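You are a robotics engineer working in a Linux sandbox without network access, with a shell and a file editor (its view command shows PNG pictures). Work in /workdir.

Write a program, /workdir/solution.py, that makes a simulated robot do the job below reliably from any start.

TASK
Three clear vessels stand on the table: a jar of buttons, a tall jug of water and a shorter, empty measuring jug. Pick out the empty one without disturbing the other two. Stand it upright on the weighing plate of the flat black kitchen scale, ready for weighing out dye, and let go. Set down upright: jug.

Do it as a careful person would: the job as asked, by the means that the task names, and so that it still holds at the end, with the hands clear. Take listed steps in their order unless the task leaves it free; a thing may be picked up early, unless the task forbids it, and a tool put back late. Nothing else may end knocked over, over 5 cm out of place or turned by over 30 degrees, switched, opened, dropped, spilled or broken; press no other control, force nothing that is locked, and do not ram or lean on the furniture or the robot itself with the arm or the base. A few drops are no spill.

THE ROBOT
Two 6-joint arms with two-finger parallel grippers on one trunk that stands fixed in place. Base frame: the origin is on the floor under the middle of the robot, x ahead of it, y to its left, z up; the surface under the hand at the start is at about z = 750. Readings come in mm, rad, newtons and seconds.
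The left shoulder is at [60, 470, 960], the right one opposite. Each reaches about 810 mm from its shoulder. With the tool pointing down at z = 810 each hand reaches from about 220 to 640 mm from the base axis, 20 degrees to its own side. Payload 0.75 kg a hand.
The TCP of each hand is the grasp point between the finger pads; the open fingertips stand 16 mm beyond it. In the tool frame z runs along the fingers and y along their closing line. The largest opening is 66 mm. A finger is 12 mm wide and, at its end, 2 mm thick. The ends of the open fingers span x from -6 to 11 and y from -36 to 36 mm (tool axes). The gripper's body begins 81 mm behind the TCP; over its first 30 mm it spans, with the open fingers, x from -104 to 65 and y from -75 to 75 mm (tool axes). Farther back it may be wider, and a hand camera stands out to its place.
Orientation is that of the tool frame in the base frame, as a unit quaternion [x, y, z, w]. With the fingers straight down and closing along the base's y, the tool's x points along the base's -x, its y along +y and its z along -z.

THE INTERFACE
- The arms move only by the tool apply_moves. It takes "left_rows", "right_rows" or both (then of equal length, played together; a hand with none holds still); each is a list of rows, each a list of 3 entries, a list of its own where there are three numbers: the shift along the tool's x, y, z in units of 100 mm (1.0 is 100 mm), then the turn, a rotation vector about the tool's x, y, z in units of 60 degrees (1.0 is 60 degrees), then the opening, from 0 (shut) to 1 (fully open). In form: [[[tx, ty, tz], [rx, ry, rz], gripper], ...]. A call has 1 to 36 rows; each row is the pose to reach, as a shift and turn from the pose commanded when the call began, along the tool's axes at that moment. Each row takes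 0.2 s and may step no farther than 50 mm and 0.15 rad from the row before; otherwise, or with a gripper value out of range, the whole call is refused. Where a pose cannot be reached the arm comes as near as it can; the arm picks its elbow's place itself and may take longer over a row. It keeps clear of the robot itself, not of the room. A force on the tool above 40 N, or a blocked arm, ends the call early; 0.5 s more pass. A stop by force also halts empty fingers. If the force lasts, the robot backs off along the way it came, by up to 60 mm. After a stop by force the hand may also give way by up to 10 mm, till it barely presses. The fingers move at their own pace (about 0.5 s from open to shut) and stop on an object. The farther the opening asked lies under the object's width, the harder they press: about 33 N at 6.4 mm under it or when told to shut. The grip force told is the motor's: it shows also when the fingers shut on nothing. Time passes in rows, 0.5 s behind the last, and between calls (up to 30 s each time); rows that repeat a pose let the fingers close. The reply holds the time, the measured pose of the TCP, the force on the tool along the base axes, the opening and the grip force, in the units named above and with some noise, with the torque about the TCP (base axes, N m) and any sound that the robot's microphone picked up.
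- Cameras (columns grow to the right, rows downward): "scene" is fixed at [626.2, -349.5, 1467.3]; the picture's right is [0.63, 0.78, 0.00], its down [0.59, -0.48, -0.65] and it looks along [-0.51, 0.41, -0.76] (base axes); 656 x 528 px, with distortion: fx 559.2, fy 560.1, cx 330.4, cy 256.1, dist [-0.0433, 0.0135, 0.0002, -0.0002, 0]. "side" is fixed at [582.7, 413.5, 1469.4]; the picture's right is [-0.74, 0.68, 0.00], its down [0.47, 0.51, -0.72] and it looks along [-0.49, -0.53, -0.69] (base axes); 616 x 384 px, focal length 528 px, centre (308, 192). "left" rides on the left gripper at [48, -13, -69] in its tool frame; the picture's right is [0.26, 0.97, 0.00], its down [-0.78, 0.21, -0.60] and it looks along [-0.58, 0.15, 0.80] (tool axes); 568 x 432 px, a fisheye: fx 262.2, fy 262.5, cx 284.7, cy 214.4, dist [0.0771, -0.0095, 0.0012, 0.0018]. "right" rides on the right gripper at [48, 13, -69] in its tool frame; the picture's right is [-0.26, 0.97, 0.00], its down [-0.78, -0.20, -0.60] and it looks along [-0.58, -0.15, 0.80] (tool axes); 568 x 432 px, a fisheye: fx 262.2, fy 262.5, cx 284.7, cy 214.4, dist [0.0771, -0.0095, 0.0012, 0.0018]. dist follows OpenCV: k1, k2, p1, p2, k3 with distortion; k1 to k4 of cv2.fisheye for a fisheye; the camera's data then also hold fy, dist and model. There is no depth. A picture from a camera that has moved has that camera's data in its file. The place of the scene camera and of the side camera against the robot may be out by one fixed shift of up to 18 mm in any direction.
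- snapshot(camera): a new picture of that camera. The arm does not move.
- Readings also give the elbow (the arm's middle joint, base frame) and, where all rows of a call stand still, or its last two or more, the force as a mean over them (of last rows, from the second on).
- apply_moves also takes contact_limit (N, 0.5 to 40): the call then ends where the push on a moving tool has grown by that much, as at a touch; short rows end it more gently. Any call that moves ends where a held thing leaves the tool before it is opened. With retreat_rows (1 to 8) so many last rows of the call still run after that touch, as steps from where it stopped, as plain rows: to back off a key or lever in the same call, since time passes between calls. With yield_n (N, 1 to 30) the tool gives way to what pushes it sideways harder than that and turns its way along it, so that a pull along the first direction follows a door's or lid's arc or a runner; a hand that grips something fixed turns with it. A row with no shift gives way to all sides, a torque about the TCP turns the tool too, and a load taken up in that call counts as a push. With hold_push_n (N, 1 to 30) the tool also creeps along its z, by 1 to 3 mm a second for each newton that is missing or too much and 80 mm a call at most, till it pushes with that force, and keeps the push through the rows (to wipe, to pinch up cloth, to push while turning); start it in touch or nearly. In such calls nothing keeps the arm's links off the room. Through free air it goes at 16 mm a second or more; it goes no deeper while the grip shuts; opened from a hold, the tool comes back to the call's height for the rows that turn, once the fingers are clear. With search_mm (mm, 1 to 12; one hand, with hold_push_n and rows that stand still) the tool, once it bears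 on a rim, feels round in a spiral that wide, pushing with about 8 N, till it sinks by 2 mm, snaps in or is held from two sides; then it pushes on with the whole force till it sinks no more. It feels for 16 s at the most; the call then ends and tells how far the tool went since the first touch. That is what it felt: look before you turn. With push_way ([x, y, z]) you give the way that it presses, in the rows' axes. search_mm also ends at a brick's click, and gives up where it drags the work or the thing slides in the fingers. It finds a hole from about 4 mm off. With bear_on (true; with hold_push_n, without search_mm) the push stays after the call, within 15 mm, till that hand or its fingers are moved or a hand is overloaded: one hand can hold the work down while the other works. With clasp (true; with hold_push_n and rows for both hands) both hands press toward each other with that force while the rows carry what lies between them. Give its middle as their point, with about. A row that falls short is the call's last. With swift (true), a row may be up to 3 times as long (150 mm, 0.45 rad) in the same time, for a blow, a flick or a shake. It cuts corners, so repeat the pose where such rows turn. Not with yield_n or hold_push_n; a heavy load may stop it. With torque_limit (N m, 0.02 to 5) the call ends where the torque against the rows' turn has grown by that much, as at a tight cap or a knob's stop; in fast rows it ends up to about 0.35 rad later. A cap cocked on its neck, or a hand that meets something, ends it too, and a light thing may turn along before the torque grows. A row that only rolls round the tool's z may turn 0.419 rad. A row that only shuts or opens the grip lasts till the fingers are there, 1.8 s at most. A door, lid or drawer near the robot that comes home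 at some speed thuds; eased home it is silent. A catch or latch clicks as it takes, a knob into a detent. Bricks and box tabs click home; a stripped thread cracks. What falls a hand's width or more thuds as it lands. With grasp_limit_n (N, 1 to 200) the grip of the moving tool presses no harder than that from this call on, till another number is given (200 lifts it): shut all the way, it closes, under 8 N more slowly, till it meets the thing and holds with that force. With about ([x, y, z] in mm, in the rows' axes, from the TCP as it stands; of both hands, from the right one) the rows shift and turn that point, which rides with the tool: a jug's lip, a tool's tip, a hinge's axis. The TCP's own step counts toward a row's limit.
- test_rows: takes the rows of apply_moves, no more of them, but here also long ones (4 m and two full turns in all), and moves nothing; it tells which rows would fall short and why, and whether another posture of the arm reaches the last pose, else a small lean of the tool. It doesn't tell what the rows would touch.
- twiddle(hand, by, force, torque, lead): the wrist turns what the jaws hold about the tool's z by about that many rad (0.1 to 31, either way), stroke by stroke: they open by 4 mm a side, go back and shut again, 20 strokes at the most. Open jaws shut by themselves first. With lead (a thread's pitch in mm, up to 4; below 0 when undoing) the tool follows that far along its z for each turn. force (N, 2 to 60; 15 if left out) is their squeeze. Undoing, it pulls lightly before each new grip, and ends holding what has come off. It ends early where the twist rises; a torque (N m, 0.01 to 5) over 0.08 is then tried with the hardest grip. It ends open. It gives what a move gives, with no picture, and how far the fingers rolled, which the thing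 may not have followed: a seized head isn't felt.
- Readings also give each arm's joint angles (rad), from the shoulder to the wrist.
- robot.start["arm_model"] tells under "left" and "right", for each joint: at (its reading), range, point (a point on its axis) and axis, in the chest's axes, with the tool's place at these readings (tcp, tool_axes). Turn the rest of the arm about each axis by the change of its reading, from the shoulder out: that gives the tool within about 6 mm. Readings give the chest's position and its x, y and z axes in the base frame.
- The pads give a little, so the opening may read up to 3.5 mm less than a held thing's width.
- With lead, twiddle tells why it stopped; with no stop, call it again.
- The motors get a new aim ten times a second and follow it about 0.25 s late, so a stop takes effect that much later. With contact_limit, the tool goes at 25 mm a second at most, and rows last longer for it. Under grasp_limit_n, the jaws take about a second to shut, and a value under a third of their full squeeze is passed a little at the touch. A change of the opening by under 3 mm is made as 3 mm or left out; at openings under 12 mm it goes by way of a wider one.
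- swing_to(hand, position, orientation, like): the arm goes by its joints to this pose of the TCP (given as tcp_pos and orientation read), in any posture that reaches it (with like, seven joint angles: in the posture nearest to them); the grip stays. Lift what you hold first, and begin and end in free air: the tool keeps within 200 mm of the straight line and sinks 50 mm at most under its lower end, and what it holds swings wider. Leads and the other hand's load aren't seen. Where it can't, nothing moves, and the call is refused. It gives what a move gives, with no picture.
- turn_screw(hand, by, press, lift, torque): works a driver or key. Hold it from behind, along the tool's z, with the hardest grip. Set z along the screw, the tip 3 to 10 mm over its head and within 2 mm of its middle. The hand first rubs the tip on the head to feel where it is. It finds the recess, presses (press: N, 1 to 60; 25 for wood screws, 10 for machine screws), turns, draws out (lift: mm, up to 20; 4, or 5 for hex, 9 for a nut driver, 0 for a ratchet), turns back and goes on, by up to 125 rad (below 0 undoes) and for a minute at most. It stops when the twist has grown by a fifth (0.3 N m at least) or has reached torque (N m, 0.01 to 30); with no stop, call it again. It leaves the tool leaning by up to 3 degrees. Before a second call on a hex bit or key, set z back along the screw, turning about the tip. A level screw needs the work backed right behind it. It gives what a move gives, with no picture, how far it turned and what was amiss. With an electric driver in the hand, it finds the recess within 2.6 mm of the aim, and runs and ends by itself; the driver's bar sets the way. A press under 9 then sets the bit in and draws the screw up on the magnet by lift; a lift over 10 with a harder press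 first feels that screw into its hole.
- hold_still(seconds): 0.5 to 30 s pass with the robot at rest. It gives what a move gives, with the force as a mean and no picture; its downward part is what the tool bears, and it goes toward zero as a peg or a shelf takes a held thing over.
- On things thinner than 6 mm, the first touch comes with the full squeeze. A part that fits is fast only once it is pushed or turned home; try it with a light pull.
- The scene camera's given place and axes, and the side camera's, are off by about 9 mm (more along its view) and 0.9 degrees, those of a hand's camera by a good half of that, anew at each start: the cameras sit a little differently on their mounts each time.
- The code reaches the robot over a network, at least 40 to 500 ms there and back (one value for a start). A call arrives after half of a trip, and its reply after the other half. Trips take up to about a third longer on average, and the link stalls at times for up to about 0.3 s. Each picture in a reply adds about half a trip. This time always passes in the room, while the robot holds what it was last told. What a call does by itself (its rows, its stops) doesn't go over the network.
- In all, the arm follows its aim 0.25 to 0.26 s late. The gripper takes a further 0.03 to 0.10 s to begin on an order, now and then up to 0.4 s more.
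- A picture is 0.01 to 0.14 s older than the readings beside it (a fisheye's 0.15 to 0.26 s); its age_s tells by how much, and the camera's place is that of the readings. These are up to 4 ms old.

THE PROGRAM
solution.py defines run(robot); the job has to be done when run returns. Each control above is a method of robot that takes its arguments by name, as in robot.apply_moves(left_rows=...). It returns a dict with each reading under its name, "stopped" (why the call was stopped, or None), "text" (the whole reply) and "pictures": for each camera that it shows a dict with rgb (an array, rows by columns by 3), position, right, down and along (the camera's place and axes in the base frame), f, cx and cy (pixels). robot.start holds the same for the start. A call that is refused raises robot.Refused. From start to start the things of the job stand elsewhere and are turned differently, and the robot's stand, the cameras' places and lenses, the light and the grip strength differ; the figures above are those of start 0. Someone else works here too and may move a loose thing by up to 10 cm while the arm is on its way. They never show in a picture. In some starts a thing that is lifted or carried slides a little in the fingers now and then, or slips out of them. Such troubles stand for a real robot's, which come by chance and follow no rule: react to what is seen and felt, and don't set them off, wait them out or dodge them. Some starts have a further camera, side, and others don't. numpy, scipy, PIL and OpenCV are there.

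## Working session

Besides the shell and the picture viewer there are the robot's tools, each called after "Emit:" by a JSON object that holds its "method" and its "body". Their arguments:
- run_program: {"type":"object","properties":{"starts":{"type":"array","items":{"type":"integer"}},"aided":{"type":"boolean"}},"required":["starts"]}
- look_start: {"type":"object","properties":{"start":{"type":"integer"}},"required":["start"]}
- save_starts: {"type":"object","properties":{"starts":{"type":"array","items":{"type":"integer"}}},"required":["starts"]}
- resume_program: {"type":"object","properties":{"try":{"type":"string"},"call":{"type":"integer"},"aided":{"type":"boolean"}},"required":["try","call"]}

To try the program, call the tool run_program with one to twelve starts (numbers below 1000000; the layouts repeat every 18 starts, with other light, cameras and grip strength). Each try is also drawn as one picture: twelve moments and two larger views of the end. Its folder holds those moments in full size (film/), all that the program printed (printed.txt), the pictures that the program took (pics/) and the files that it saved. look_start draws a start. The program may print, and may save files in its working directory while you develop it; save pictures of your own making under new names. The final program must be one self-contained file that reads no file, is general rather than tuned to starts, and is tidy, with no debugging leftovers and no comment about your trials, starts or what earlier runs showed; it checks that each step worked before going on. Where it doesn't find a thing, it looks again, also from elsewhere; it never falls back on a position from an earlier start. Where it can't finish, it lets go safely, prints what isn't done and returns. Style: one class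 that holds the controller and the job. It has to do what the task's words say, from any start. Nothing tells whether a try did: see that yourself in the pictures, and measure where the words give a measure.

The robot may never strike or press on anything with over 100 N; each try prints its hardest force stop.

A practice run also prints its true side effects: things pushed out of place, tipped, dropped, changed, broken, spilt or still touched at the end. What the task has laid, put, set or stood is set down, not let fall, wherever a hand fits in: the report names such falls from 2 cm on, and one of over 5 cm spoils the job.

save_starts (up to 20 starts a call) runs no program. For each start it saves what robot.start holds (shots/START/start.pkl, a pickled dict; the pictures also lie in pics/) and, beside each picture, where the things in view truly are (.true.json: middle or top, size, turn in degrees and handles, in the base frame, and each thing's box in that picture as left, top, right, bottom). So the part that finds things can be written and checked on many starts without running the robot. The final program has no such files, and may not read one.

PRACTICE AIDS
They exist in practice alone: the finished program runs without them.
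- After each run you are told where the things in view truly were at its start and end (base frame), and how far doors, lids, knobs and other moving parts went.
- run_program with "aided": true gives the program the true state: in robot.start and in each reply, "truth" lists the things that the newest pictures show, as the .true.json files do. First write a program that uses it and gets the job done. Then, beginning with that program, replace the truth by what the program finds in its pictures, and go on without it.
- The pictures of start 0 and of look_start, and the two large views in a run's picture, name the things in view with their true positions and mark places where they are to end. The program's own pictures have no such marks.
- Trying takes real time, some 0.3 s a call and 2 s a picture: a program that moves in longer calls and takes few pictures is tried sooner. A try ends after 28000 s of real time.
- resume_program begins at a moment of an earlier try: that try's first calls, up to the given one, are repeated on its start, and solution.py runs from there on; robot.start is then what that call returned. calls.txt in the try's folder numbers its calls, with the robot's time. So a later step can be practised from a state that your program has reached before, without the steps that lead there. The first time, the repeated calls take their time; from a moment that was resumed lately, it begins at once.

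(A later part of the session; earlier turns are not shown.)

Emit:
{"method": "run_program", "body": {"starts": [235,236,237,238,239,240], "aided": true}}

```text
start 235: the program ran to its end; ended at 681 s after 234 calls; force stops 0; side effects: none; picture: runs/029_start235/film.png
truly, at the start (base frame, mm): dye jug middle [288.0, 178.0, 822.0], turned -83.0 degrees; kitchen scale pan top [338.0, -190.0, 768.0], turned -90.0 degrees; lid middle [340.0, -10.0, 917.0], turned -90.0 degrees; water jug middle [364.0, 370.0, 855.0], turned 0.0 degrees; row counter count key middle [459.0, 164.0, 771.0], slid to -0.0 (shut 0.0, open 2.0); row counter reset key middle [459.0, 130.0, 771.0], slid to -0.0 (shut 0.0, open 2.0); row counter middle [470.0, 150.0, 759.0], turned -90.0 degrees; button jar middle [340.0, -10.0, 832.0], turned -90.0 degrees; kitchen scale middle [320.0, -190.0, 759.0], turned -90.0 degrees; kitchen scale tare button middle [234.0, -245.0, 769.0], slid to -0.0 (shut 0.0, open 2.0); button middle [352.0, 11.0, 757.0], turned 50.0 degrees; button middle [328.0, 11.0, 757.0], turned 100.0 degrees; button middle [328.0, -31.0, 757.0], turned -160.0 degrees; red yarn sample card middle [480.0, 340.0, 751.0], turned -92.0 degrees; button middle [352.0, -31.0, 757.0], turned -110.0 degrees; knot of waste yarn middle [559.0, 278.0, 757.0]
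truly, at the end (base frame, mm): dye jug middle [461.0, 24.0, 822.0], turned -31.0 degrees; kitchen scale pan top [338.0, -190.0, 768.0], turned -90.0 degrees; warp beam middle [533.0, -288.0, 764.0], turned to -0.0 degrees (shut 0.0, open -14.0); lid middle [339.0, -12.0, 917.0], turned -88.0 degrees; kitchen scale middle [320.0, -190.0, 759.0], turned -90.0 degrees; kitchen scale tare button middle [234.0, -245.0, 769.0], slid to -0.0 (shut 0.0, open 2.0); water jug middle [364.0, 370.0, 855.0], turned 0.0 degrees; grooved heddle bar middle [633.0, -313.0, 781.0], turned 166.0 degrees; warp thread middle [676.0, -356.0, 773.0]; warp thread middle [677.0, -350.0, 773.0]; warp thread middle [678.0, -346.0, 773.0]; warp thread middle [680.0, -340.0, 773.0]; warp thread middle [679.0, -362.0, 773.0]; warp thread middle [681.0, -335.0, 773.0]; warp thread middle [683.0, -330.0, 773.0]; warp thread middle [682.0, -369.0, 773.0]
truly, parts that move: row counter count key slides from 0 (shut) to 2 (open) mm: -0 at the start, -0 to -0 on the way, -0 at the end; row counter reset key slides from 0 (shut) to 2 (open) mm: -0 at the start, -0 to -0 on the way, -0 at the end; kitchen scale tare button slides from 0 (shut) to 2 (open) mm: -0 at the start, -0 to -0 on the way, -0 at the end; warp beam turns from 0 (shut) to -14 (open) degrees: -0 at the start, -0 to -0 on the way, -0 at the end; warp beam wing nut turns from 0 (shut) to 180 (open) degrees: 0 at the start, 0 to 0 on the way, 0 at the end
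DROP t0 / the jug is not seen where it stood. / DROP t0 / the jug is not seen where it stood. / DROP t0 / DROP t0 / the jug is not seen where it stood. / DROP t0 / DROP t0 / the jug can't be taken without touching another  / the jug can't be taken without touching another  / the jug can't be taken without touching another  / Not done: the empty jug is not seen standing on the weigh

start 236: the program ran to its end; ended at 702 s after 206 calls; force stops 0; side effects: dye jug tipped; dye jug was dropped, not set down; picture: runs/029_start236/film.png
truly, at the start (base frame, mm): dye jug middle [283.0, 213.0, 822.0], turned 45.0 degrees; kitchen scale pan top [338.0, -140.0, 768.0], turned -90.0 degrees; lid middle [340.0, 40.0, 917.0], turned -90.0 degrees; button jar middle [340.0, 40.0, 832.0], turned -90.0 degrees; kitchen scale middle [320.0, -140.0, 759.0], turned -90.0 degrees; button middle [328.0, 61.0, 757.0], turned 100.0 degrees; button middle [352.0, 19.0, 757.0], turned -110.0 degrees; button middle [352.0, 61.0, 757.0], turned 50.0 degrees; button middle [328.0, 19.0, 757.0], turned -160.0 degrees; button middle [316.0, 40.0, 757.0], turned 150.0 degrees; button middle [340.0, 40.0, 757.0], turned 0.0 degrees; row counter reset key middle [459.0, 180.0, 771.0], slid to -0.0 (shut 0.0, open 2.0); button middle [364.0, 40.0, 757.0], turned -60.0 degrees; kitchen scale tare button middle [234.0, -195.0, 769.0], slid to -0.0 (shut 0.0, open 2.0); row counter count key middle [459.0, 214.0, 771.0], slid to -0.0 (shut 0.0, open 2.0); row counter middle [470.0, 200.0, 759.0], turned -90.0 degrees
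truly, at the end (base frame, mm): dye jug middle [534.0, -10.0, 802.0], turned -72.0 degrees; kitchen scale pan top [338.0, -140.0, 768.0], turned -90.0 degrees; water jug middle [364.0, 420.0, 855.0], turned 0.0 degrees; warp beam middle [533.0, -238.0, 764.0], turned to -0.0 degrees (shut 0.0, open -14.0); kitchen scale middle [320.0, -140.0, 759.0], turned -90.0 degrees; kitchen scale tare button middle [234.0, -195.0, 769.0], slid to -0.0 (shut 0.0, open 2.0); lid middle [342.0, 38.0, 917.0], turned -93.0 degrees; grooved heddle bar middle [633.0, -262.0, 781.0], turned 166.0 degrees; warp thread middle [676.0, -306.0, 773.0]; warp thread middle [677.0, -300.0, 773.0]; warp thread middle [678.0, -296.0, 773.0]; warp thread middle [679.0, -312.0, 773.0]; warp thread middle [680.0, -290.0, 773.0]; warp thread middle [681.0, -285.0, 773.0]; warp thread middle [682.0, -319.0, 773.0]; warp thread middle [683.0, -280.0, 773.0]
truly, parts that move: row counter reset key slides from 0 (shut) to 2 (open) mm: -0 at the start, -0 to -0 on the way, -0 at the end; kitchen scale tare button slides from 0 (shut) to 2 (open) mm: -0 at the start, -0 to -0 on the way, -0 at the end; row counter count key slides from 0 (shut) to 2 (open) mm: -0 at the start, -0 to -0 on the way, -0 at the end; warp beam wing nut turns from 0 (shut) to 180 (open) degrees: 0 at the start, 0 to 0 on the way, 0 at the end; warp beam turns from 0 (shut) to -14 (open) degrees: -0 at the start, -0 to -0 on the way, -0 at the end
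DROP t0 / DROP t0 / DROP t0 / the jug can't be taken without touching another  / the jug can't be taken without touching another  / the jug can't be taken without touching another  / the jug can't be taken without touching another  / the jug can't be taken without touching another  / the jug can't be taken without touching another  / the jug can't be taken without touching another  / DROP t0 / DROP t86 / Not done: the empty jug is not seen standing on the weigh

start 237: the program ran to its end; ended at 713 s after 324 calls; force stops 6, the hardest at 40 N; side effects: button jar was pushed out of place; picture: runs/029_start237/film.png
truly, at the start (base frame, mm): dye jug middle [267.0, 163.0, 822.0], turned 21.0 degrees; kitchen scale pan top [338.0, -190.0, 768.0], turned -90.0 degrees; lid middle [340.0, -10.0, 917.0], turned -90.0 degrees; row counter reset key middle [459.0, 130.0, 771.0], slid to -0.0 (shut 0.0, open 2.0); row counter count key middle [459.0, 164.0, 771.0], slid to -0.0 (shut 0.0, open 2.0); button jar middle [340.0, -10.0, 832.0], turned -90.0 degrees; row counter middle [470.0, 150.0, 759.0], turned -90.0 degrees; button middle [352.0, 11.0, 757.0], turned 50.0 degrees; button middle [328.0, 11.0, 757.0], turned 100.0 degrees; button middle [364.0, -10.0, 757.0], turned -60.0 degrees; button middle [340.0, -10.0, 757.0], turned 0.0 degrees; water jug middle [364.0, 370.0, 855.0], turned 0.0 degrees; button middle [316.0, -10.0, 757.0], turned 150.0 degrees; button middle [352.0, -31.0, 757.0], turned -110.0 degrees; button middle [328.0, -31.0, 757.0], turned -160.0 degrees; tapestry beater comb middle [593.0, 153.0, 755.0], turned -20.0 degrees
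truly, at the end (base frame, mm): dye jug middle [343.0, -203.0, 840.0], turned -74.0 degrees; kitchen scale pan top [338.0, -190.0, 768.0], turned -90.0 degrees; warp beam middle [533.0, -288.0, 764.0], turned to -0.0 degrees (shut 0.0, open -14.0); kitchen scale middle [320.0, -190.0, 759.0], turned -90.0 degrees; kitchen scale tare button middle [234.0, -245.0, 769.0], slid to -0.0 (shut 0.0, open 2.0); lid middle [350.0, -37.0, 918.0], turned -40.0 degrees; water jug middle [364.0, 370.0, 855.0], turned 0.0 degrees; grooved heddle bar middle [633.0, -312.0, 781.0], turned 166.0 degrees; button jar middle [350.0, -36.0, 832.0], turned -27.0 degrees; warp thread middle [676.0, -356.0, 773.0]; warp thread middle [677.0, -350.0, 773.0]; warp thread middle [678.0, -346.0, 773.0]; warp thread middle [679.0, -362.0, 773.0]; warp thread middle [680.0, -340.0, 773.0]; warp thread middle [681.0, -335.0, 773.0]; warp thread middle [682.0, -369.0, 773.0]
truly, parts that move: row counter reset key slides from 0 (shut) to 2 (open) mm: -0 at the start, -0 to -0 on the way, -0 at the end; row counter count key slides from 0 (shut) to 2 (open) mm: -0 at the start, -0 to -0 on the way, -0 at the end; kitchen scale tare button slides from 0 (shut) to 2 (open) mm: -0 at the start, -0 to -0 on the way, -0 at the end; warp beam wing nut turns from 0 (shut) to 180 (open) degrees: 0 at the start, 0 to 0 on the way, 0 at the end; warp beam turns from 0 (shut) to -14 (open) degrees: -0 at the start, -0 to -0 on the way, -0 at the end
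DROP t0 / the fingers shut on nothing. / DROP t0 / DROP t0 / DROP t0 / DROP t0 / DROP t0 / the arm could not follow the route. / Done: the empty jug stands on the weighing plate.

start 238: the program ran to its end; ended at 472 s after 151 calls; force stops 0; side effects: none; picture: runs/029_start238/film.png
truly, at the start (base frame, mm): dye jug middle [327.0, 241.0, 822.0], turned -139.0 degrees; kitchen scale pan top [338.0, -140.0, 768.0], turned -90.0 degrees; lid middle [340.0, 40.0, 917.0], turned -90.0 degrees; button jar middle [340.0, 40.0, 832.0], turned -90.0 degrees; kitchen scale middle [320.0, -140.0, 759.0], turned -90.0 degrees; button middle [352.0, 19.0, 757.0], turned -110.0 degrees; button middle [328.0, 19.0, 757.0], turned -160.0 degrees; button middle [340.0, 40.0, 757.0], turned 0.0 degrees; button middle [365.0, 40.0, 757.0], turned -60.0 degrees; button middle [316.0, 40.0, 757.0], turned 150.0 degrees; button middle [352.0, 61.0, 757.0], turned 50.0 degrees; button middle [328.0, 61.0, 757.0], turned 100.0 degrees; kitchen scale tare button middle [234.0, -195.0, 769.0], slid to -0.0 (shut 0.0, open 2.0); water jug middle [364.0, 420.0, 855.0], turned 0.0 degrees; row counter count key middle [459.0, 214.0, 771.0], slid to -0.0 (shut 0.0, open 2.0); row counter reset key middle [459.0, 180.0, 771.0], slid to -0.0 (shut 0.0, open 2.0)
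truly, at the end (base frame, mm): dye jug middle [342.0, -134.0, 840.0], turned 68.0 degrees; kitchen scale pan top [338.0, -140.0, 768.0], turned -90.0 degrees; lid middle [340.0, 40.0, 917.0], turned -90.0 degrees; warp beam middle [533.0, -238.0, 764.0], turned to -0.0 degrees (shut 0.0, open -14.0); kitchen scale tare button middle [234.0, -195.0, 769.0], slid to -0.0 (shut 0.0, open 2.0); kitchen scale middle [320.0, -140.0, 759.0], turned -90.0 degrees; grooved heddle bar middle [633.0, -263.0, 781.0], turned 166.0 degrees; button jar middle [340.0, 40.0, 832.0], turned -90.0 degrees; water jug middle [364.0, 420.0, 855.0], turned 0.0 degrees; warp thread middle [676.0, -306.0, 773.0]; warp thread middle [677.0, -300.0, 773.0]; warp thread middle [678.0, -296.0, 773.0]; warp thread middle [679.0, -312.0, 773.0]; warp thread middle [680.0, -290.0, 773.0]; warp thread middle [681.0, -285.0, 773.0]; warp thread middle [682.0, -319.0, 773.0]
truly, parts that move: kitchen scale tare button slides from 0 (shut) to 2 (open) mm: -0 at the start, -0 to -0 on the way, -0 at the end; row counter count key slides from 0 (shut) to 2 (open) mm: -0 at the start, -0 to -0 on the way, -0 at the end; row counter reset key slides from 0 (shut) to 2 (open) mm: -0 at the start, -0 to -0 on the way, -0 at the end; warp beam wing nut turns from 0 (shut) to 180 (open) degrees: 0 at the start, 0 to 0 on the way, 0 at the end; warp beam turns from 0 (shut) to -14 (open) degrees: -0 at the start, -0 to -0 on the way, -0 at the end
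DROP t0 / DROP t11 / the jug is not seen where it stood. / the jug is not seen where it stood. / Done: the empty jug stands on the weighing plate.

start 239: the program ran to its end; ended at 1916 s after 5780 calls; force stops 0; side effects: dye jug tipped; dye jug was dropped, not set down; picture: runs/029_start239/film.png
truly, at the start (base frame, mm): dye jug middle [360.0, 277.0, 822.0], turned 10.0 degrees; kitchen scale pan top [388.0, -90.0, 768.0], turned -90.0 degrees; lid middle [390.0, 90.0, 917.0], turned -90.0 degrees; button jar middle [390.0, 90.0, 832.0], turned -90.0 degrees; kitchen scale middle [370.0, -90.0, 759.0], turned -90.0 degrees; button middle [378.0, 69.0, 757.0], turned -160.0 degrees; button middle [402.0, 69.0, 757.0], turned -110.0 degrees; button middle [366.0, 90.0, 757.0], turned 150.0 degrees; button middle [390.0, 90.0, 757.0], turned 0.0 degrees; kitchen scale tare button middle [284.0, -145.0, 769.0], slid to -0.0 (shut 0.0, open 2.0); button middle [414.0, 90.0, 757.0], turned -60.0 degrees; button middle [378.0, 111.0, 757.0], turned 100.0 degrees; button middle [402.0, 111.0, 757.0], turned 50.0 degrees; water jug middle [414.0, 470.0, 855.0], turned 0.0 degrees; warp beam wing nut middle [626.0, -19.0, 764.0], turned to 0.0 degrees (shut 0.0, open 180.0); warp beam middle [583.0, -188.0, 764.0], turned to -0.0 degrees (shut 0.0, open -14.0)
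truly, at the end (base frame, mm): dye jug middle [618.0, 125.0, 798.0], turned 48.0 degrees; kitchen scale pan top [388.0, -90.0, 768.0], turned -90.0 degrees; lid middle [390.0, 90.0, 917.0], turned -90.0 degrees; warp beam middle [583.0, -188.0, 764.0], turned to -0.0 degrees (shut 0.0, open -14.0); kitchen scale middle [370.0, -90.0, 759.0], turned -90.0 degrees; kitchen scale tare button middle [284.0, -145.0, 769.0], slid to -0.0 (shut 0.0, open 2.0); grooved heddle bar middle [683.0, -212.0, 781.0], turned 166.0 degrees; button jar middle [390.0, 90.0, 832.0], turned -90.0 degrees; warp thread middle [726.0, -256.0, 773.0]; warp thread middle [727.0, -250.0, 773.0]; warp thread middle [728.0, -246.0, 773.0]; warp thread middle [729.0, -262.0, 773.0]; warp thread middle [730.0, -240.0, 773.0]; warp thread middle [731.0, -235.0, 773.0]; warp thread middle [732.0, -269.0, 773.0]; warp thread middle [733.0, -230.0, 773.0]
truly, parts that move: kitchen scale tare button slides from 0 (shut) to 2 (open) mm: -0 at the start, -0 to -0 on the way, -0 at the end; warp beam wing nut turns from 0 (shut) to 180 (open) degrees: 0 at the start, 0 to 0 on the way, 0 at the end; warp beam turns from 0 (shut) to -14 (open) degrees: -0 at the start, -0 to -0 on the way, -0 at the end; row counter reset key slides from 0 (shut) to 2 (open) mm: -0 at the start, -0 to -0 on the way, -0 at the end; row counter count key slides from 0 (shut) to 2 (open) mm: -0 at the start, -0 to -0 on the way, -0 at the end
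DROP t0 / DROP t86 / the fallen jug can't be reached. / the fallen jug can't be reached. / the jug can't be taken without touching another  / the fallen jug can't be reached. / the fallen jug can't be reached. / the fallen jug can't be reached. / the fallen jug can't be reached. / the fallen jug can't be reached. / the fallen jug can't be reached. / the fallen jug can't be reached. / Not done: the empty jug is not seen standing on the weigh

start 240: the program ran to its end; ended at 1688 s after 6518 calls; force stops 0; side effects: dye jug tipped; picture: runs/029_start240/film.png
truly, at the start (base frame, mm): dye jug middle [335.0, 247.0, 822.0], turned 177.0 degrees; kitchen scale pan top [338.0, -140.0, 768.0], turned -90.0 degrees; lid middle [340.0, 40.0, 917.0], turned -90.0 degrees; button jar middle [340.0, 40.0, 832.0], turned -90.0 degrees; water jug middle [364.0, 420.0, 855.0], turned 0.0 degrees; kitchen scale middle [320.0, -140.0, 759.0], turned -90.0 degrees; button middle [352.0, 19.0, 757.0], turned -110.0 degrees; button middle [328.0, 19.0, 757.0], turned -160.0 degrees; button middle [340.0, 40.0, 757.0], turned 0.0 degrees; button middle [365.0, 40.0, 757.0], turned -60.0 degrees; button middle [316.0, 40.0, 757.0], turned 150.0 degrees; button middle [352.0, 61.0, 757.0], turned 50.0 degrees; button middle [328.0, 61.0, 757.0], turned 100.0 degrees; row counter count key middle [459.0, 214.0, 771.0], slid to -0.0 (shut 0.0, open 2.0); row counter reset key middle [459.0, 180.0, 771.0], slid to -0.0 (shut 0.0, open 2.0); row counter middle [470.0, 200.0, 759.0], turned -90.0 degrees
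truly, at the end (base frame, mm): dye jug middle [456.0, 31.0, 816.0], turned 167.0 degrees; kitchen scale pan top [338.0, -140.0, 768.0], turned -90.0 degrees; lid middle [340.0, 40.0, 917.0], turned -90.0 degrees; warp beam middle [533.0, -238.0, 764.0], turned to -0.0 degrees (shut 0.0, open -14.0); kitchen scale middle [320.0, -140.0, 759.0], turned -90.0 degrees; kitchen scale tare button middle [234.0, -195.0, 769.0], slid to -0.0 (shut 0.0, open 2.0); grooved heddle bar middle [633.0, -263.0, 781.0], turned 166.0 degrees; button jar middle [340.0, 40.0, 832.0], turned -90.0 degrees; water jug middle [364.0, 420.0, 855.0], turned 0.0 degrees; warp thread middle [676.0, -306.0, 773.0]; warp thread middle [677.0, -300.0, 773.0]; warp thread middle [678.0, -296.0, 773.0]; warp thread middle [679.0, -312.0, 773.0]; warp thread middle [680.0, -290.0, 773.0]; warp thread middle [681.0, -285.0, 773.0]; warp thread middle [683.0, -280.0, 773.0]
truly, parts that move: row counter count key slides from 0 (shut) to 2 (open) mm: -0 at the start, -0 to -0 on the way, -0 at the end; row counter reset key slides from 0 (shut) to 2 (open) mm: -0 at the start, -0 to -0 on the way, -0 at the end; kitchen scale tare button slides from 0 (shut) to 2 (open) mm: -0 at the start, -0 to -0 on the way, -0 at the end; warp beam wing nut turns from 0 (shut) to 180 (open) degrees: 0 at the start, 0 to 0 on the way, 0 at the end; warp beam turns from 0 (shut) to -14 (open) degrees: -0 at the start, -0 to -0 on the way, -0 at the end
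DROP t86 / the fallen jug can't be reached. / the fallen jug can't be reached. / the fallen jug can't be reached. / the fallen jug can't be reached. / the fallen jug can't be reached. / the fallen jug can't be reached. / the fallen jug can't be reached. / the fallen jug can't be reached. / the fallen jug can't be reached. / the fallen jug can't be reached. / the fallen jug can't be reached. / Not done: the empty jug is not seen standing on the weigh
```

```bash
cd /workdir && ls && cat build.sh lg.sh && wc -l part_*.py solution_v24.py && ls runs | tail -20
```

```text
aided_experiment.py
build.sh
clr.py
cmp017.png
comp1.py
crop.py
dev.py
ed.py
evid.py
f1.pkl
f2.pkl
fall1.py
fall2.py
fall3.py
fall4.py
fall5.py
fall6.py
fallen.png
fallenA.png
fallenB.png
job.py
lean126.png
lg.sh
maps0_1.5_0.3_8_1.pkl
maps1_1.5_0.3_8_1.pkl
mont.py
o1.pkl
o1.txt
o2.pkl
o2.txt
off126.py
par.sh
part_collect.py
part_dev.py
part_drop.py
part_job.py
part_job_v1.py
part_job_v2.py
part_job_v24.py
part_job_v3.py
part_resume.py
part_right_exp.py
part_vision.py
part_vision_old.py
part_vision_v1.py
part_vision_v2.py
part_vision_v24.py
part_vision_v3.py
pick.py
pics
plans1.py
rec1.py
rep.py
runs
seeds0.pkl
seeds1.pkl
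sheet.py
shots
slide.py
solution.py
solution_v24.py
start0
summ.py
t1.py
t10.py
t11.py
t12.py
t13.py
t14.py
t15.py
t16.py
t17.py
t18.py
t19.py
t2.py
t20.py
t21.py
t22.py
t23.py
t24.py
t25.py
t26.py
t27.py
t28.py
t3.py
t30.py
t31.py
t32.py
t33.py
t34.py
t35.py
t36.py
t37.py
t38.py
t4.py
t5.py
t6.py
t7.py
t8.py
t9.py
tidy1.py
tidy2.py
tidy3.py
tidy4.py
tidy5.py
tidy6.py
tidy7.py
tum.png
tum_show.py
v
#!/bin/sh
cat part_vision.py part_job.py > job.py
if [ "$1" = final ]; then cp job.py solution.py; elif [ "$1" = drop ]; then cat job.py part_dev.py part_drop.py > solution.py; else cat job.py part_dev.py > solution.py; fi
#!/bin/sh
# compact log view: lg.sh run pattern
grep -v "^   pic" runs/$1/log.txt | grep -E "${2:-.}" | sed -E 's/ q\[[^]]*\]//; s/ +/ /g; s/\[ /[/g; s/\.([] ])/\1/g' | cut -c1-${3:-190}
    45 part_collect.py
    59 part_dev.py
    28 part_drop.py
   527 part_job.py
   348 part_job_v1.py
   384 part_job_v2.py
   431 part_job_v24.py
   413 part_job_v3.py
    13 part_resume.py
    70 part_right_exp.py
   446 part_vision.py
   274 part_vision_old.py
   362 part_vision_v1.py
   378 part_vision_v2.py
   387 part_vision_v24.py
   381 part_vision_v3.py
   818 solution_v24.py
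  5364 total
021_start226
021_start229
021_start230
021_start231
021_start232
021_start233
021_start234
022_start222
023_start222
024_start229
025_start126
026_start222
027_start232
028_start230
029_start235
029_start236
029_start237
029_start238
029_start239
029_start240
```

```bash
cd /workdir && cat part_job.py
```

```text
# -------------------------------------------------------------------------------------------------
# The left hand carries the jug by its wall, one finger inside and one outside, halfway between
# handle and spout.  Its fingers point along a heading, tilted forward from straight down.
# -------------------------------------------------------------------------------------------------
SHOULDER = np.array([60.0, 470.0, 960.0])
ARM_LINK = 303.0  # the length of the upper arm and of the forearm
WRIST_BACK = 200.0  # from the TCP to the wrist's middle
EASY_REACH = 555.0  # from shoulder to wrist; farther out the arm sags and feels false forces
EASY_BEND = 13.0  # degrees; with a straighter wrist the arm may stall
GRIP_DEPTH, GRIP_RADIUS, WALL_LEAN = 20.0, 55.5, 4.0
SWING_PER_MM = 3.3  # degrees that the jug swings in the fingers as they close on its curved wall
HOVER = 45.0  # of the jug's foot over the plate, while it is lined up
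MARGIN = 30.0  # the gap that a plan tries to keep to everything
HIGH = 1090.0  # with the TCP at this z, a held jug passes over the other vessels
SAG = 0.08  # the part of its tip that a fallen jug loses as it hangs in the fingers
BASE_PLATE = [-4825.0, 0.0, 790.0, 5000.0]  # the robot's own, as a post with a nearly straight edge

# Balls (x, y, z, radius) in the tool's axes that enclose the hand.
HAND_BODY = [(0, 52, -100, 28), (0, -52, -100, 28), (0, 0, -105, 38), (48, -13, -75, 20),
             (-78, 0, -105, 32), (0, 0, -150, 40), (0, 0, -WRIST_BACK, 48)]
OPEN_HAND, SHUT_HAND = (
    np.array(HAND_BODY + [(0, side * (gap + y), z, radius) for side in (-1, 1)
                          for y, z, radius in ((1, 8, 8), (12, -35, 16), (22, -72, 22))], float)
    for gap in (33, 2))


def tool_turn(heading, tilt, lean=0.0):
    """The tool's orientation(s); lean rolls it about the heading."""
    angles = np.stack(np.broadcast_arrays(heading, lean, 180.0 - tilt), axis=-1)
    return Rotation.from_euler("ZXY", angles, degrees=True)


def pinch_pose(foot, heading, tilt):
    """The TCP and the tool's orientation for pinching the wall of a jug with its foot here."""
    ahead = 3 + 10 * np.tan(np.radians(tilt))
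    return (foot + (JUG_HEIGHT - GRIP_DEPTH) * UP + GRIP_RADIUS * bearing(heading - 90)
            + ahead * bearing(heading), tool_turn(heading, tilt, WALL_LEAN))


def drawn_back(position, turn, far):
    """A pose on the line by which open fingers come down to this one; at 1 they clear the rim."""
    back = np.cross(UP, turn.apply([0, 1, 0]))
    return position + np.multiply.outer(far, 54 * UP + 42 * back), turn


def reach_and_bend(positions, turns):
    """Over these poses, the wrist's greatest distance from the shoulder and its least bend."""
    fingers = turns.apply(UP)
    span = positions - WRIST_BACK * fingers - SHOULDER
    reach = np.linalg.norm(span, axis=1)
    slope = np.arcsin(span[:, 2] / reach) - np.arccos(np.minimum(reach / 2 / ARM_LINK, 1))
    forearm = bearing(azimuth(span.T)) * np.cos(slope)[:, None] + np.outer(np.sin(slope), UP)
    return reach.max(), np.degrees(np.arccos((forearm * fingers).sum(axis=1).max()))


def balls_at(hand, positions, turns):
    """Middles and radii of a hand's balls over one or more poses."""
    middles = hand[:, :3] @ turns.as_matrix().swapaxes(-1, -2) + positions[..., None, :]
    return middles.reshape(-1, 3), np.resize(hand[:, 3], middles.size // 3)


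def gap_between(balls, posts):
    """The least distance from balls to upright cylinders given as (x, y, top, radius)."""
    middles, radii = balls
    beside = np.linalg.norm(middles[:, None, :2] - posts[:, :2], axis=2) - posts[:, 3]
    above = middles[:, None, 2] - posts[:, 2]
    outside = np.hypot(np.maximum(beside, 0), np.maximum(above, 0))
    return ((outside + np.minimum(np.maximum(beside, above), 0)).min(axis=1) - radii).min()


def post(pose, height, radius, out=0.0):
    """An upright cylinder at a thing's axis or that far out toward its handle."""
    return [*(pose[:3] + out * bearing(pose[5]) + height * UP), radius]


def other_vessels(things):
    """Posts that enclose the jar, and the water jug with its handle."""
    jar, pitcher = things["jar"], things["pitcher"]
    return np.array([post(jar, JAR_HEIGHT, JAR_RADIUS), post(pitcher, PITCHER_HEIGHT, 63),
                     post(pitcher, PITCHER_HEIGHT, 22, 90)])


def strain_of(gaps, reach, bend):
    """The cost of narrow gaps, of a long reach and of a nearly straight wrist."""
    return (sum(max(MARGIN - gap, 0) ** 2 for gap in gaps)
            + 0.4 * max(reach - EASY_REACH, 0) ** 2 + 10 * max(EASY_BEND - bend, 0) ** 2)


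def route(start, jar, goal, radius, lift):
    """Places for the jug's foot, low round the side of the jar that is away from the robot.

    The arc is wider where the fingers point at the jar, as a jug that slides swings forward.
    """
    first, last = azimuth(start - jar), azimuth(goal - jar)
    out = bearing(np.linspace(first, last, int(abs(first - last) / 25) + 2)[1:-1])
    arc = jar + (radius + 25 * np.maximum(out[:, 1:2], 0)) * out
    feet = np.vstack([start, arc, goal + HOVER * UP])
    feet[:-1, 2] = TABLE_Z + lift
    return feet


def headings_along(feet, heading, tilt):
    """Headings that turn, step by step, to those that spare the arm's reach the most."""
    aside = np.degrees(np.arctan2(GRIP_RADIUS, WRIST_BACK * np.sin(np.radians(tilt))))
    headings = [heading]
    for foot in feet[1:]:
        best = azimuth(foot - SHOULDER) - aside
        headings.append(np.clip(best, headings[-1] - 22, headings[-1] + 22))
    return np.array(headings)


def plate_of(scale):
    """The pose of the middle of a scale's weighing plate."""
    return np.r_[placed(scale, np.array([PLATE_OFFSET, 0, SCALE_HEIGHT])), scale[3:]]


def plan_carry(things, shunned):
    """The grasp and the route that best keep clear of the other vessels and within reach.

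    Headings near those in shunned count as poor.  Returns None if every way would touch something.
    """
    jug, jar, others = things["jug"], things["jar"], other_vessels(things)
    plate = plate_of(things["scale"])[:3]
    handle = np.array([post(jug, JUG_HEIGHT, 16, 85)])
    best = SimpleNamespace(cost=np.inf, gap=-np.inf)
    for heading, tilt in product(np.arange(-135.0, 31, 5), np.arange(15.0, 51, 5)):
        off_middle = abs(abs(wrap(heading - 90 - jug[5])) - 90)
        if off_middle > 50:
            continue
        pinch = pinch_pose(jug[:3], heading, tilt)
        way_in = drawn_back(*pinch, np.arange(0, 2.3, 0.4))
        first_bend = reach_and_bend(*way_in)[1]
        gaps = [gap_between(balls_at(OPEN_HAND, *way_in), others),
                gap_between(balls_at(OPEN_HAND, *pinch), handle) + 10]
        fixed = (0.05 * off_middle ** 2 + 30 * max(off_middle - 35, 0) + 0.01 * (heading + 60) ** 2
                 + 0.02 * tilt ** 2 + sum(400 for h in shunned if abs(h - heading) < 15))
        for radius, lift in product((160, 170, 180), (55, 70, 85)):
            feet = route(jug[:3], jar[:3], plate, radius, lift)
            headings = headings_along(feet, heading, tilt)
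            path = np.column_stack([feet, headings])
            path = np.vstack([*np.linspace(path[1:], path[:-1], 3, endpoint=False),
                              [*plate, headings[-1]]])
            poses = pinch_pose(path[:, :3], path[:, 3], tilt)
            grips = path[:, :3] + 85 * bearing(path[:, 3] + jug[5] - heading)
            carried = [gap_between(balls_at(SHUT_HAND, *poses), others),
                       gap_between((path[:, :3], JUG_RADIUS), others) + 10,
                       gap_between((grips, 16), others) + 10]
            reach, bend = reach_and_bend(*poses)
            cost = (fixed + strain_of(gaps + carried, reach, min(bend, first_bend))
                    + lift + 0.5 * radius)
            if cost < best.cost:
                best = SimpleNamespace(cost=cost, gap=min(gaps + carried), tilt=tilt, feet=feet,
                                       headings=headings)
    return best if best.gap > 0 else None


def free_spot(things, near):
    """The nearest place at which the jug can stand, whichever way its handle points."""
    posts = np.vstack([other_vessels(things), BASE_PLATE])
    return min((near + [x, y, 0] for x, y in product(steps_within(60, 10), repeat=2)),
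               key=lambda spot: apart(spot, near)
               + 10 * max(15 - gap_between((spot[None], JUG_HANDLE), posts), 0))


def plan_righting(things, spot, shunned):
    """Ways to take a fallen jug by its wall and stand it on a spot, the best first.

    A way's poses are: high up, before the mouth, on the wall, high up, upright there, set down.
    """
    jug = things["jug"]
    posts = np.vstack([other_vessels(things), BASE_PLATE, [0, 0, TABLE_Z, np.inf]])
    tip = np.radians([*jug[3:5], 0])
    tipped, sagged = Rotation.from_rotvec(tip), Rotation.from_rotvec(SAG * tip)
    ways = []
    for heading, tilt, roll in product(range(-180, 180, 10), (-50, -35, -20, 20, 35, 50), (0, 180)):
        offset, turn = pinch_pose(-8 * UP, heading, tilt)
        turn *= Rotation.from_euler("z", roll, degrees=True)
        wall, facing = jug[:3] + tipped.apply(offset), tipped * turn
        before = wall - 80 * facing.apply(UP)
        gap = gap_between(balls_at(OPEN_HAND, np.linspace(wall, before, 4), facing), posts)
        for swing in range(-90, 91, 30):
            swung = Rotation.from_euler("z", swing, degrees=True) * sagged
            end = spot + swung.apply(offset)
            gaps = [gap, gap_between(balls_at(OPEN_HAND, end, swung * turn), posts)]
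            if min(gaps) < 0:
                continue
            places = np.array([before, before, wall, wall, end, end])
            places[[0, 3, 4], 2] = HIGH
            turns = Rotation.concatenate([facing] * 4 + [swung * turn] * 2)
            twist = np.degrees((turns * tool_turn(-30, 20).inv()).magnitude().max())
            cost = (strain_of(gaps, *reach_and_bend(places, turns)) + 0.03 * twist ** 2 + abs(swing)
                    + sum(400 for h in shunned if abs(wrap(h - heading)) < 25))
            ways.append(SimpleNamespace(cost=cost, heading=heading, poses=list(zip(places, turns))))
    return sorted(ways, key=lambda way: way.cost)


class JugToScale:
    """Finds the empty measuring jug and stands it on the kitchen scale's weighing plate.

    A step that does not work out raises RuntimeError, and the job starts over from looking.
    """

    ATTEMPTS = 9
    LOOKS = 6  # at the jug while it hangs over the plate
    TABLE = np.array([385.0, 125.0, TABLE_Z, 0, 0, 0]), (235, 525, 180)  # the part that is searched
    # Places (x, y, z, heading, tilt) to look down from: two for the left hand, one for the right.
    LOOKOUTS = [[(300, 390, 1150, 0, 0), (290, 210, 1150, 0, 0), (290, -100, 1150, 0, 0)],
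                [(370, 160, 1130, -20, 0), (340, 440, 1130, 20, 5), (330, -160, 1130, 20, 5)],
                [(240, 330, 1120, 15, 5), (400, 120, 1110, -45, 5), (240, -120, 1120, -15, 5)]]
    # Places (offset from the plate, heading, tilt) from which the right hand watches the plate.
    WATCH_POSTS = [((55, -150, 290), 115, 22), ((110, -125, 320), 135, 15),
                   ((-30, -190, 340), 75, 10)]
    CLOSE_LOOK_WEIGHT = 0.35  # of one look from over the jug, against the survey's several views
    WELL_ON = 18.0  # from the plate's middle; up to here the jug's whole foot is on the plate

    def __init__(self, robot):
        self.robot = robot
        self.readings = robot.start
        self.fixed_cameras = [c for c in ("scene", "side") if c in robot.start["pictures"]]
        self.opening = {"left": 1.0, "right": 1.0}
        self.empty_width = 0.0
        self.things = {}  # poses by name, as last seen
        self.shunned = []  # headings at which a pinch has failed
        self.missed = []  # where the jug was thought to be, and not seen from close by
        self.stood = None  # where the jug last stood on the table
        self.upset_at = None  # where the jug was last touched, unless it was then set down
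        self.grip = None  # the held jug's foot, its handle's direction and its axis, in tool axes
        self.grip_width = 0.0  # the opening that went with that

    # ---- moving ---------------------------------------------------------------------------------

    def pose(self, hand="left"):
        return (np.array(self.readings[f"{hand}_tcp_pos"]),
                Rotation.from_quat(self.readings[f"{hand}_orientation"]))

    def off(self, position, hand="left"):
        return np.linalg.norm(self.pose(hand)[0] - position)

    def askew(self, turn, hand="left"):
        return (self.pose(hand)[1].inv() * turn).magnitude()

    def row(self, position, turn, hand="left", part=1.0):
        """The row that goes this part of the way from the measured pose to the given one."""
        here, facing = self.pose(hand)
        shift, swing = facing.inv().apply(position - here), (facing.inv() * turn).as_rotvec()
        return [(part * shift / 100).tolist(), (part * swing * 3 / np.pi).tolist(),
                self.opening[hand]]

    def move(self, position, turn, hand="left", step=25.0, **limits):
        """Go by what separates the measured pose from this one, in steps of at most this length."""
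        steps = max(self.off(position, hand) / step, self.askew(turn, hand) / 0.1)
        parts = [*np.linspace(0, 1, int(min(steps, 33)) + 2)[1:], 1.0]
        rows = [self.row(position, turn, hand, part) for part in parts]
        self.readings = self.robot.apply_moves(**{f"{hand}_rows": rows}, **limits)

    def reach(self, position, turn, hand="left", within=8.0, step=25.0):
        """Move, and make up for what the soft joints leave over; False if it falls short."""
        for _ in range(3):
            self.move(position, turn, hand, step)
            if self.off(position, hand) < within and self.askew(turn, hand) < 0.07:
                return True
        return False

    def can_follow(self, poses):
        verdict = self.robot.test_rows(left_rows=[self.row(*pose) for pose in poses])
        return "fall short" not in verdict["text"]

        self.opening["left"] = opening
        self.readings = self.robot.apply_moves(left_rows=[[[0, 0, 0], [0, 0, 0], opening]] * 3)

    def holding(self):
        return self.opening["left"] == 0 and self.readings["left_width"] > self.empty_width + 0.8

    def check_hold(self):
        self.upset_at = self.pose()[0]
        if not self.holding():
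            raise RuntimeError("the jug slipped out of the fingers")

    def note_grip(self, jug):
        here, facing = self.pose()
        handle, _, axis = turn_of(jug).T
        self.grip = facing.inv().apply([jug[:3] - here, handle, axis])
        self.grip_width = self.readings["left_width"]

    def held_jug(self):
        """The held jug's pose by the readings; as it swings forward, the fingers close further."""
        here, facing = self.pose()
        swing = SWING_PER_MM * (self.grip_width - self.readings["left_width"])
        swung = facing * Rotation.from_euler("y", -swing, degrees=True)
        foot, handle, axis = swung.apply(self.grip)
        return np.r_[here + foot, np.degrees([-axis[1], axis[0]]), azimuth(handle)]

    # ---- looking --------------------------------------------------------------------------------

    def view(self, camera):
        picture = self.robot.snapshot(camera=camera)["pictures"][camera]
        return make_view(picture, camera not in self.fixed_cameras)

    def view_from(self, hand, x, y, z, heading, tilt):
        self.reach(np.array([x, y, z], float), tool_turn(heading, tilt), hand, within=25)
        return self.view(hand)

    def recognise(self, views):
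        """The sightings of the scale and of the three vessels, by name.

        The vessels look alike, so a place that suits two of them goes to the one seen more clearly.
        """
        scale = find(views, "scale", *self.TABLE)
        if not scale:
            return {"scale": scale}
        top = np.r_[scale[0].pose[:2], TABLE_Z + SCALE_HEIGHT, 0, 0, 0]
        found = {name: find(views, name, *self.TABLE, [top]) for name in ("jug", "jar", "pitcher")}
        taken = {}
        for name in sorted(found, key=lambda name: -evidence(found[name])):
            if found[name] and not clear_of(taken.values(), found[name][0].pose):
                found[name] = find(views, name, *self.TABLE, [top, *taken.values()])
            taken.update((name, seen.pose) for seen in found[name][:1])
        jugs = [found["jug"], find(views, "jug on black", top, (90, 90, 180))]
        if self.upset_at is not None and max(map(evidence, jugs)) < 0.5:
            jugs.append(find_fallen(views, self.upset_at, [taken[n] for n in taken if n != "jug"]))
        return {**found, "scale": scale, "jug": max(jugs, key=evidence)}

    def survey(self):
        """Find the scale and the three vessels, from further places as long as one is missing."""
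        views = []
        for *left, right in self.LOOKOUTS:
            views += [self.view_from("left", *place) for place in left]
            views.append(self.view("right") if self.things else self.view_from("right", *right))
            views += [self.view(camera) for camera in self.fixed_cameras]
            found = self.recognise(views)
            if all(found.values()):
                self.things = fit_together(found, {"fallen jug": FALLEN})
                return
        raise RuntimeError("not seen: " + ", ".join(n for n in found if not found[n]))

    def watch_scale(self, offset, heading, tilt):
        """Set the right hand's camera where it sees the plate from the side."""
        plate = plate_of(self.things["scale"])[:3]
        self.reach(plate + offset, tool_turn(heading, tilt), "right", within=20)

    def jug_under_hand(self, least_score):
        """The jug's pose in the left hand's own reckoning; None unless it stands still close by."""
        jug = self.things["jug"]
        found = candidates(self.view("left"), "jug's rim", jug, (40, 40, 15))
        if not found or found[0].score < least_score:
            return None
        seen = track(self.view("left"), found[0].name, found[0].pose, found[0].fix)
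        if seen.score < 0.85 * found[0].score or apart(seen.pose, found[0].pose) > 8:
            return None
        from_camera = self.pose()[0] - seen.view.position
        error = placed(seen.fix, from_camera) - from_camera
        return np.r_[seen.pose[:2] - error[:2], jug[2:]]

    def held_jug_and_plate(self):
        """The poses of the held jug and of the plate, from the same pictures; None if unseen."""
        views = [self.view(camera) for camera in ("right", *self.fixed_cameras)]
        found = {"scale": find(views, "scale", self.things["scale"], (130, 130, 30)),
                 "jug": find(views, "jug on black", self.held_jug(), (55, 55, 18), spread=HELD)}
        found = {name: [s for s in group if s.score > SURE] for name, group in found.items()}
        if not all(found.values()):
            return None
        poses = fit_together(found, {"jug on black": HELD})
        return poses["jug"], plate_of(poses["scale"])

    # ---- the job --------------------------------------------------------------------------------

    def approach(self, plan):
        """Come down to just over the jug's rim, checking by the hand's camera that it is there.

        A jug that is not seen as surveyed may have been moved, and is surveyed again.  Each time
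        that it turns out to stand where it stood, less is asked of the hand's camera.
        """
        surveyed = self.things["jug"]
        misses = sum(apart(place, surveyed) < 20 for place in self.missed)
        least_score, leeway = (CHANCE, 35) if misses else (SURE, 22)
        for far in (2.2, 1.35):
            pinch = pinch_pose(self.things["jug"][:3], plan.headings[0], plan.tilt)
            if not self.reach(*drawn_back(*pinch, far), within=12):
                self.shunned.append(plan.headings[0])
                raise RuntimeError("the hand did not get over the rim")
            seen = self.jug_under_hand(least_score)
            if seen is not None and apart(seen, surveyed) < leeway:
                self.things["jug"] = surveyed + self.CLOSE_LOOK_WEIGHT * (seen - surveyed)
            elif misses < 2:
                self.missed.append(surveyed)
                raise RuntimeError("the jug is not seen where it stood")
        plan.feet[0, :2] = self.things["jug"][:2]

    def pinch(self, position, turn, heading):
        """Slide the open fingers over the rim and shut them on the wall."""
        self.shunned.append(heading)
        self.upset_at = position
        for _ in range(2):
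            if self.off(position) > 5:
                self.move(position, turn, step=8, contact_limit=15)
        if self.off(position) > 12:
            raise RuntimeError("the fingers did not get over the rim")
        self.set_grip(0.0)
        if not self.holding():
            raise RuntimeError("the fingers shut on nothing")
        self.shunned.pop()
        self.note_grip(self.things["jug"])

    def carry(self, plan):
        """Follow the route; if the arm can't, take the jug back to where it came from."""
        poses = [pinch_pose(*stop, plan.tilt) for stop in zip(plan.feet, plan.headings)]
        for index, pose in enumerate(poses):
            self.reach(*pose, within=14, step=15)
            self.check_hold()
            if self.off(pose[0]) > 30:
                for passed in poses[:index][::-1]:
                    self.reach(*passed, within=14, step=15)
                self.shunned.append(plan.headings[0])
                raise RuntimeError("the arm could not follow the route")

    def centre(self):
        """Hold the jug level over the plate's middle; returns the way left from its foot to there.

        The wrist has play, so small errors are left alone, the more so after a first correction.
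        """
        most_off, most_tip, misses = 7, 4.5, 0
        for look in range(1, self.LOOKS + 1):
            seen = self.held_jug_and_plate()
            if seen is None:
                misses += 1
                self.watch_scale(*self.WATCH_POSTS[misses % len(self.WATCH_POSTS)])
                continue
            jug, plate = seen
            self.note_grip(jug)
            tip = jug[3:5] * (np.hypot(*jug[3:5]) > most_tip)
            if look == self.LOOKS or (apart(jug, plate) < most_off and not tip.any()):
                return plate[:3] - jug[:3]
            here, facing = self.pose()
            level = Rotation.from_rotvec([*-tip, 0], degrees=True)
            self.reach(plate[:3] + HOVER * UP + level.apply(here - jug[:3]), level * facing,
                       within=5, step=10)
            self.check_hold()
            most_off, most_tip = 10, 7
        return (plate_of(self.things["scale"])[2] - self.held_jug()[2]) * UP

    def set_down(self, way):
        """Lower the jug, by about this way, till the hand no longer follows its command down.

        Friction in the joints holds the hand up at first, and may do so again while it is high.
        """
        here, facing = self.pose()
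        touch, lag = here + np.clip(way, [-10, -10, -np.inf], 10), -35.0
        while self.holding():
            z = self.pose()[0][2]
            height = z - touch[2]
            if lag > (10 if height < 20 else 30) or height < -40:
                return
            step = np.clip(height / 2.5, 4, 10)
            self.move(np.r_[touch[:2], z - step], facing, step=6)
            lag = 0.0 if self.pose()[0][2] < z - 1.5 else lag + step

    def withdraw(self):
        """Open the fingers while easing off, then take the hand up and back."""
        self.opening["left"] = 1.0
        here, facing = self.pose()
        self.move(here + 12 * UP, facing, step=4)
        if here[2] < TABLE_Z + PITCHER_HEIGHT + 100:
            self.reach(here + 60 * UP, facing, within=12, step=15)
            self.reach(*drawn_back(here + 60 * UP, facing, 1.2), within=15)

    def jug_is_fallen(self):
        return np.hypot(*self.things["jug"][3:5]) > 5

    def jug_is_on_plate(self):
        jug, plate = self.things["jug"], plate_of(self.things["scale"])
        return apart(jug, plate) < self.WELL_ON and not self.jug_is_fallen()

    def move_jug(self):
        self.stood = self.things["jug"][:3]
        plan = plan_carry(self.things, self.shunned)
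        if plan is None:
            raise RuntimeError("the jug can't be taken without touching another vessel")
        self.watch_scale(*self.WATCH_POSTS[0])
        self.approach(plan)
        heading = plan.headings[0]
        self.pinch(*pinch_pose(self.things["jug"][:3], heading, plan.tilt), heading)
        self.carry(plan)
        self.set_down(self.centre())

    def right_jug(self):
        """Pick the fallen jug up, turn it upright over the other vessels, and stand it again."""
        ways = plan_righting(self.things, free_spot(self.things, self.stood), self.shunned)
        way = next((way for way in ways if self.can_follow(way.poses)), None)
        if way is None:
            raise RuntimeError("the fallen jug can't be reached")
        above, before, wall, lifted, righted, (end, turn) = way.poses
        if not (self.reach(*above, within=20) and self.reach(*before, within=12, step=15)):
            self.shunned.append(way.heading)
            raise RuntimeError("the hand did not get to the fallen jug's mouth")
        self.pinch(*wall, way.heading)
        for pose in (lifted, righted, (end + HOVER * UP, turn)):
            self.reach(*pose, within=14, step=15)
            self.check_hold()
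        self.set_down(-HOVER * UP)

    def run(self):
        self.set_grip(0.0)
        self.empty_width = self.readings["left_width"]
        self.set_grip(1.0)
        for attempts_left in range(self.ATTEMPTS, -1, -1):
            try:
                self.survey()
                if self.jug_is_on_plate():
                    print("Done: the empty jug stands on the weighing plate.")
                    return
                if attempts_left:
                    self.right_jug() if self.jug_is_fallen() else self.move_jug()
                    self.check_hold()
                    self.upset_at = None
            except (RuntimeError, self.robot.Refused) as setback:
                print(f"Setback: {setback}.")
                if self.holding():
                    self.set_down((TABLE_Z - self.held_jug()[2]) * UP)
            self.withdraw()
        print("Not done: the empty jug is not seen standing on the weighing plate.")


def run(robot):
    JugToScale(robot).run()
```

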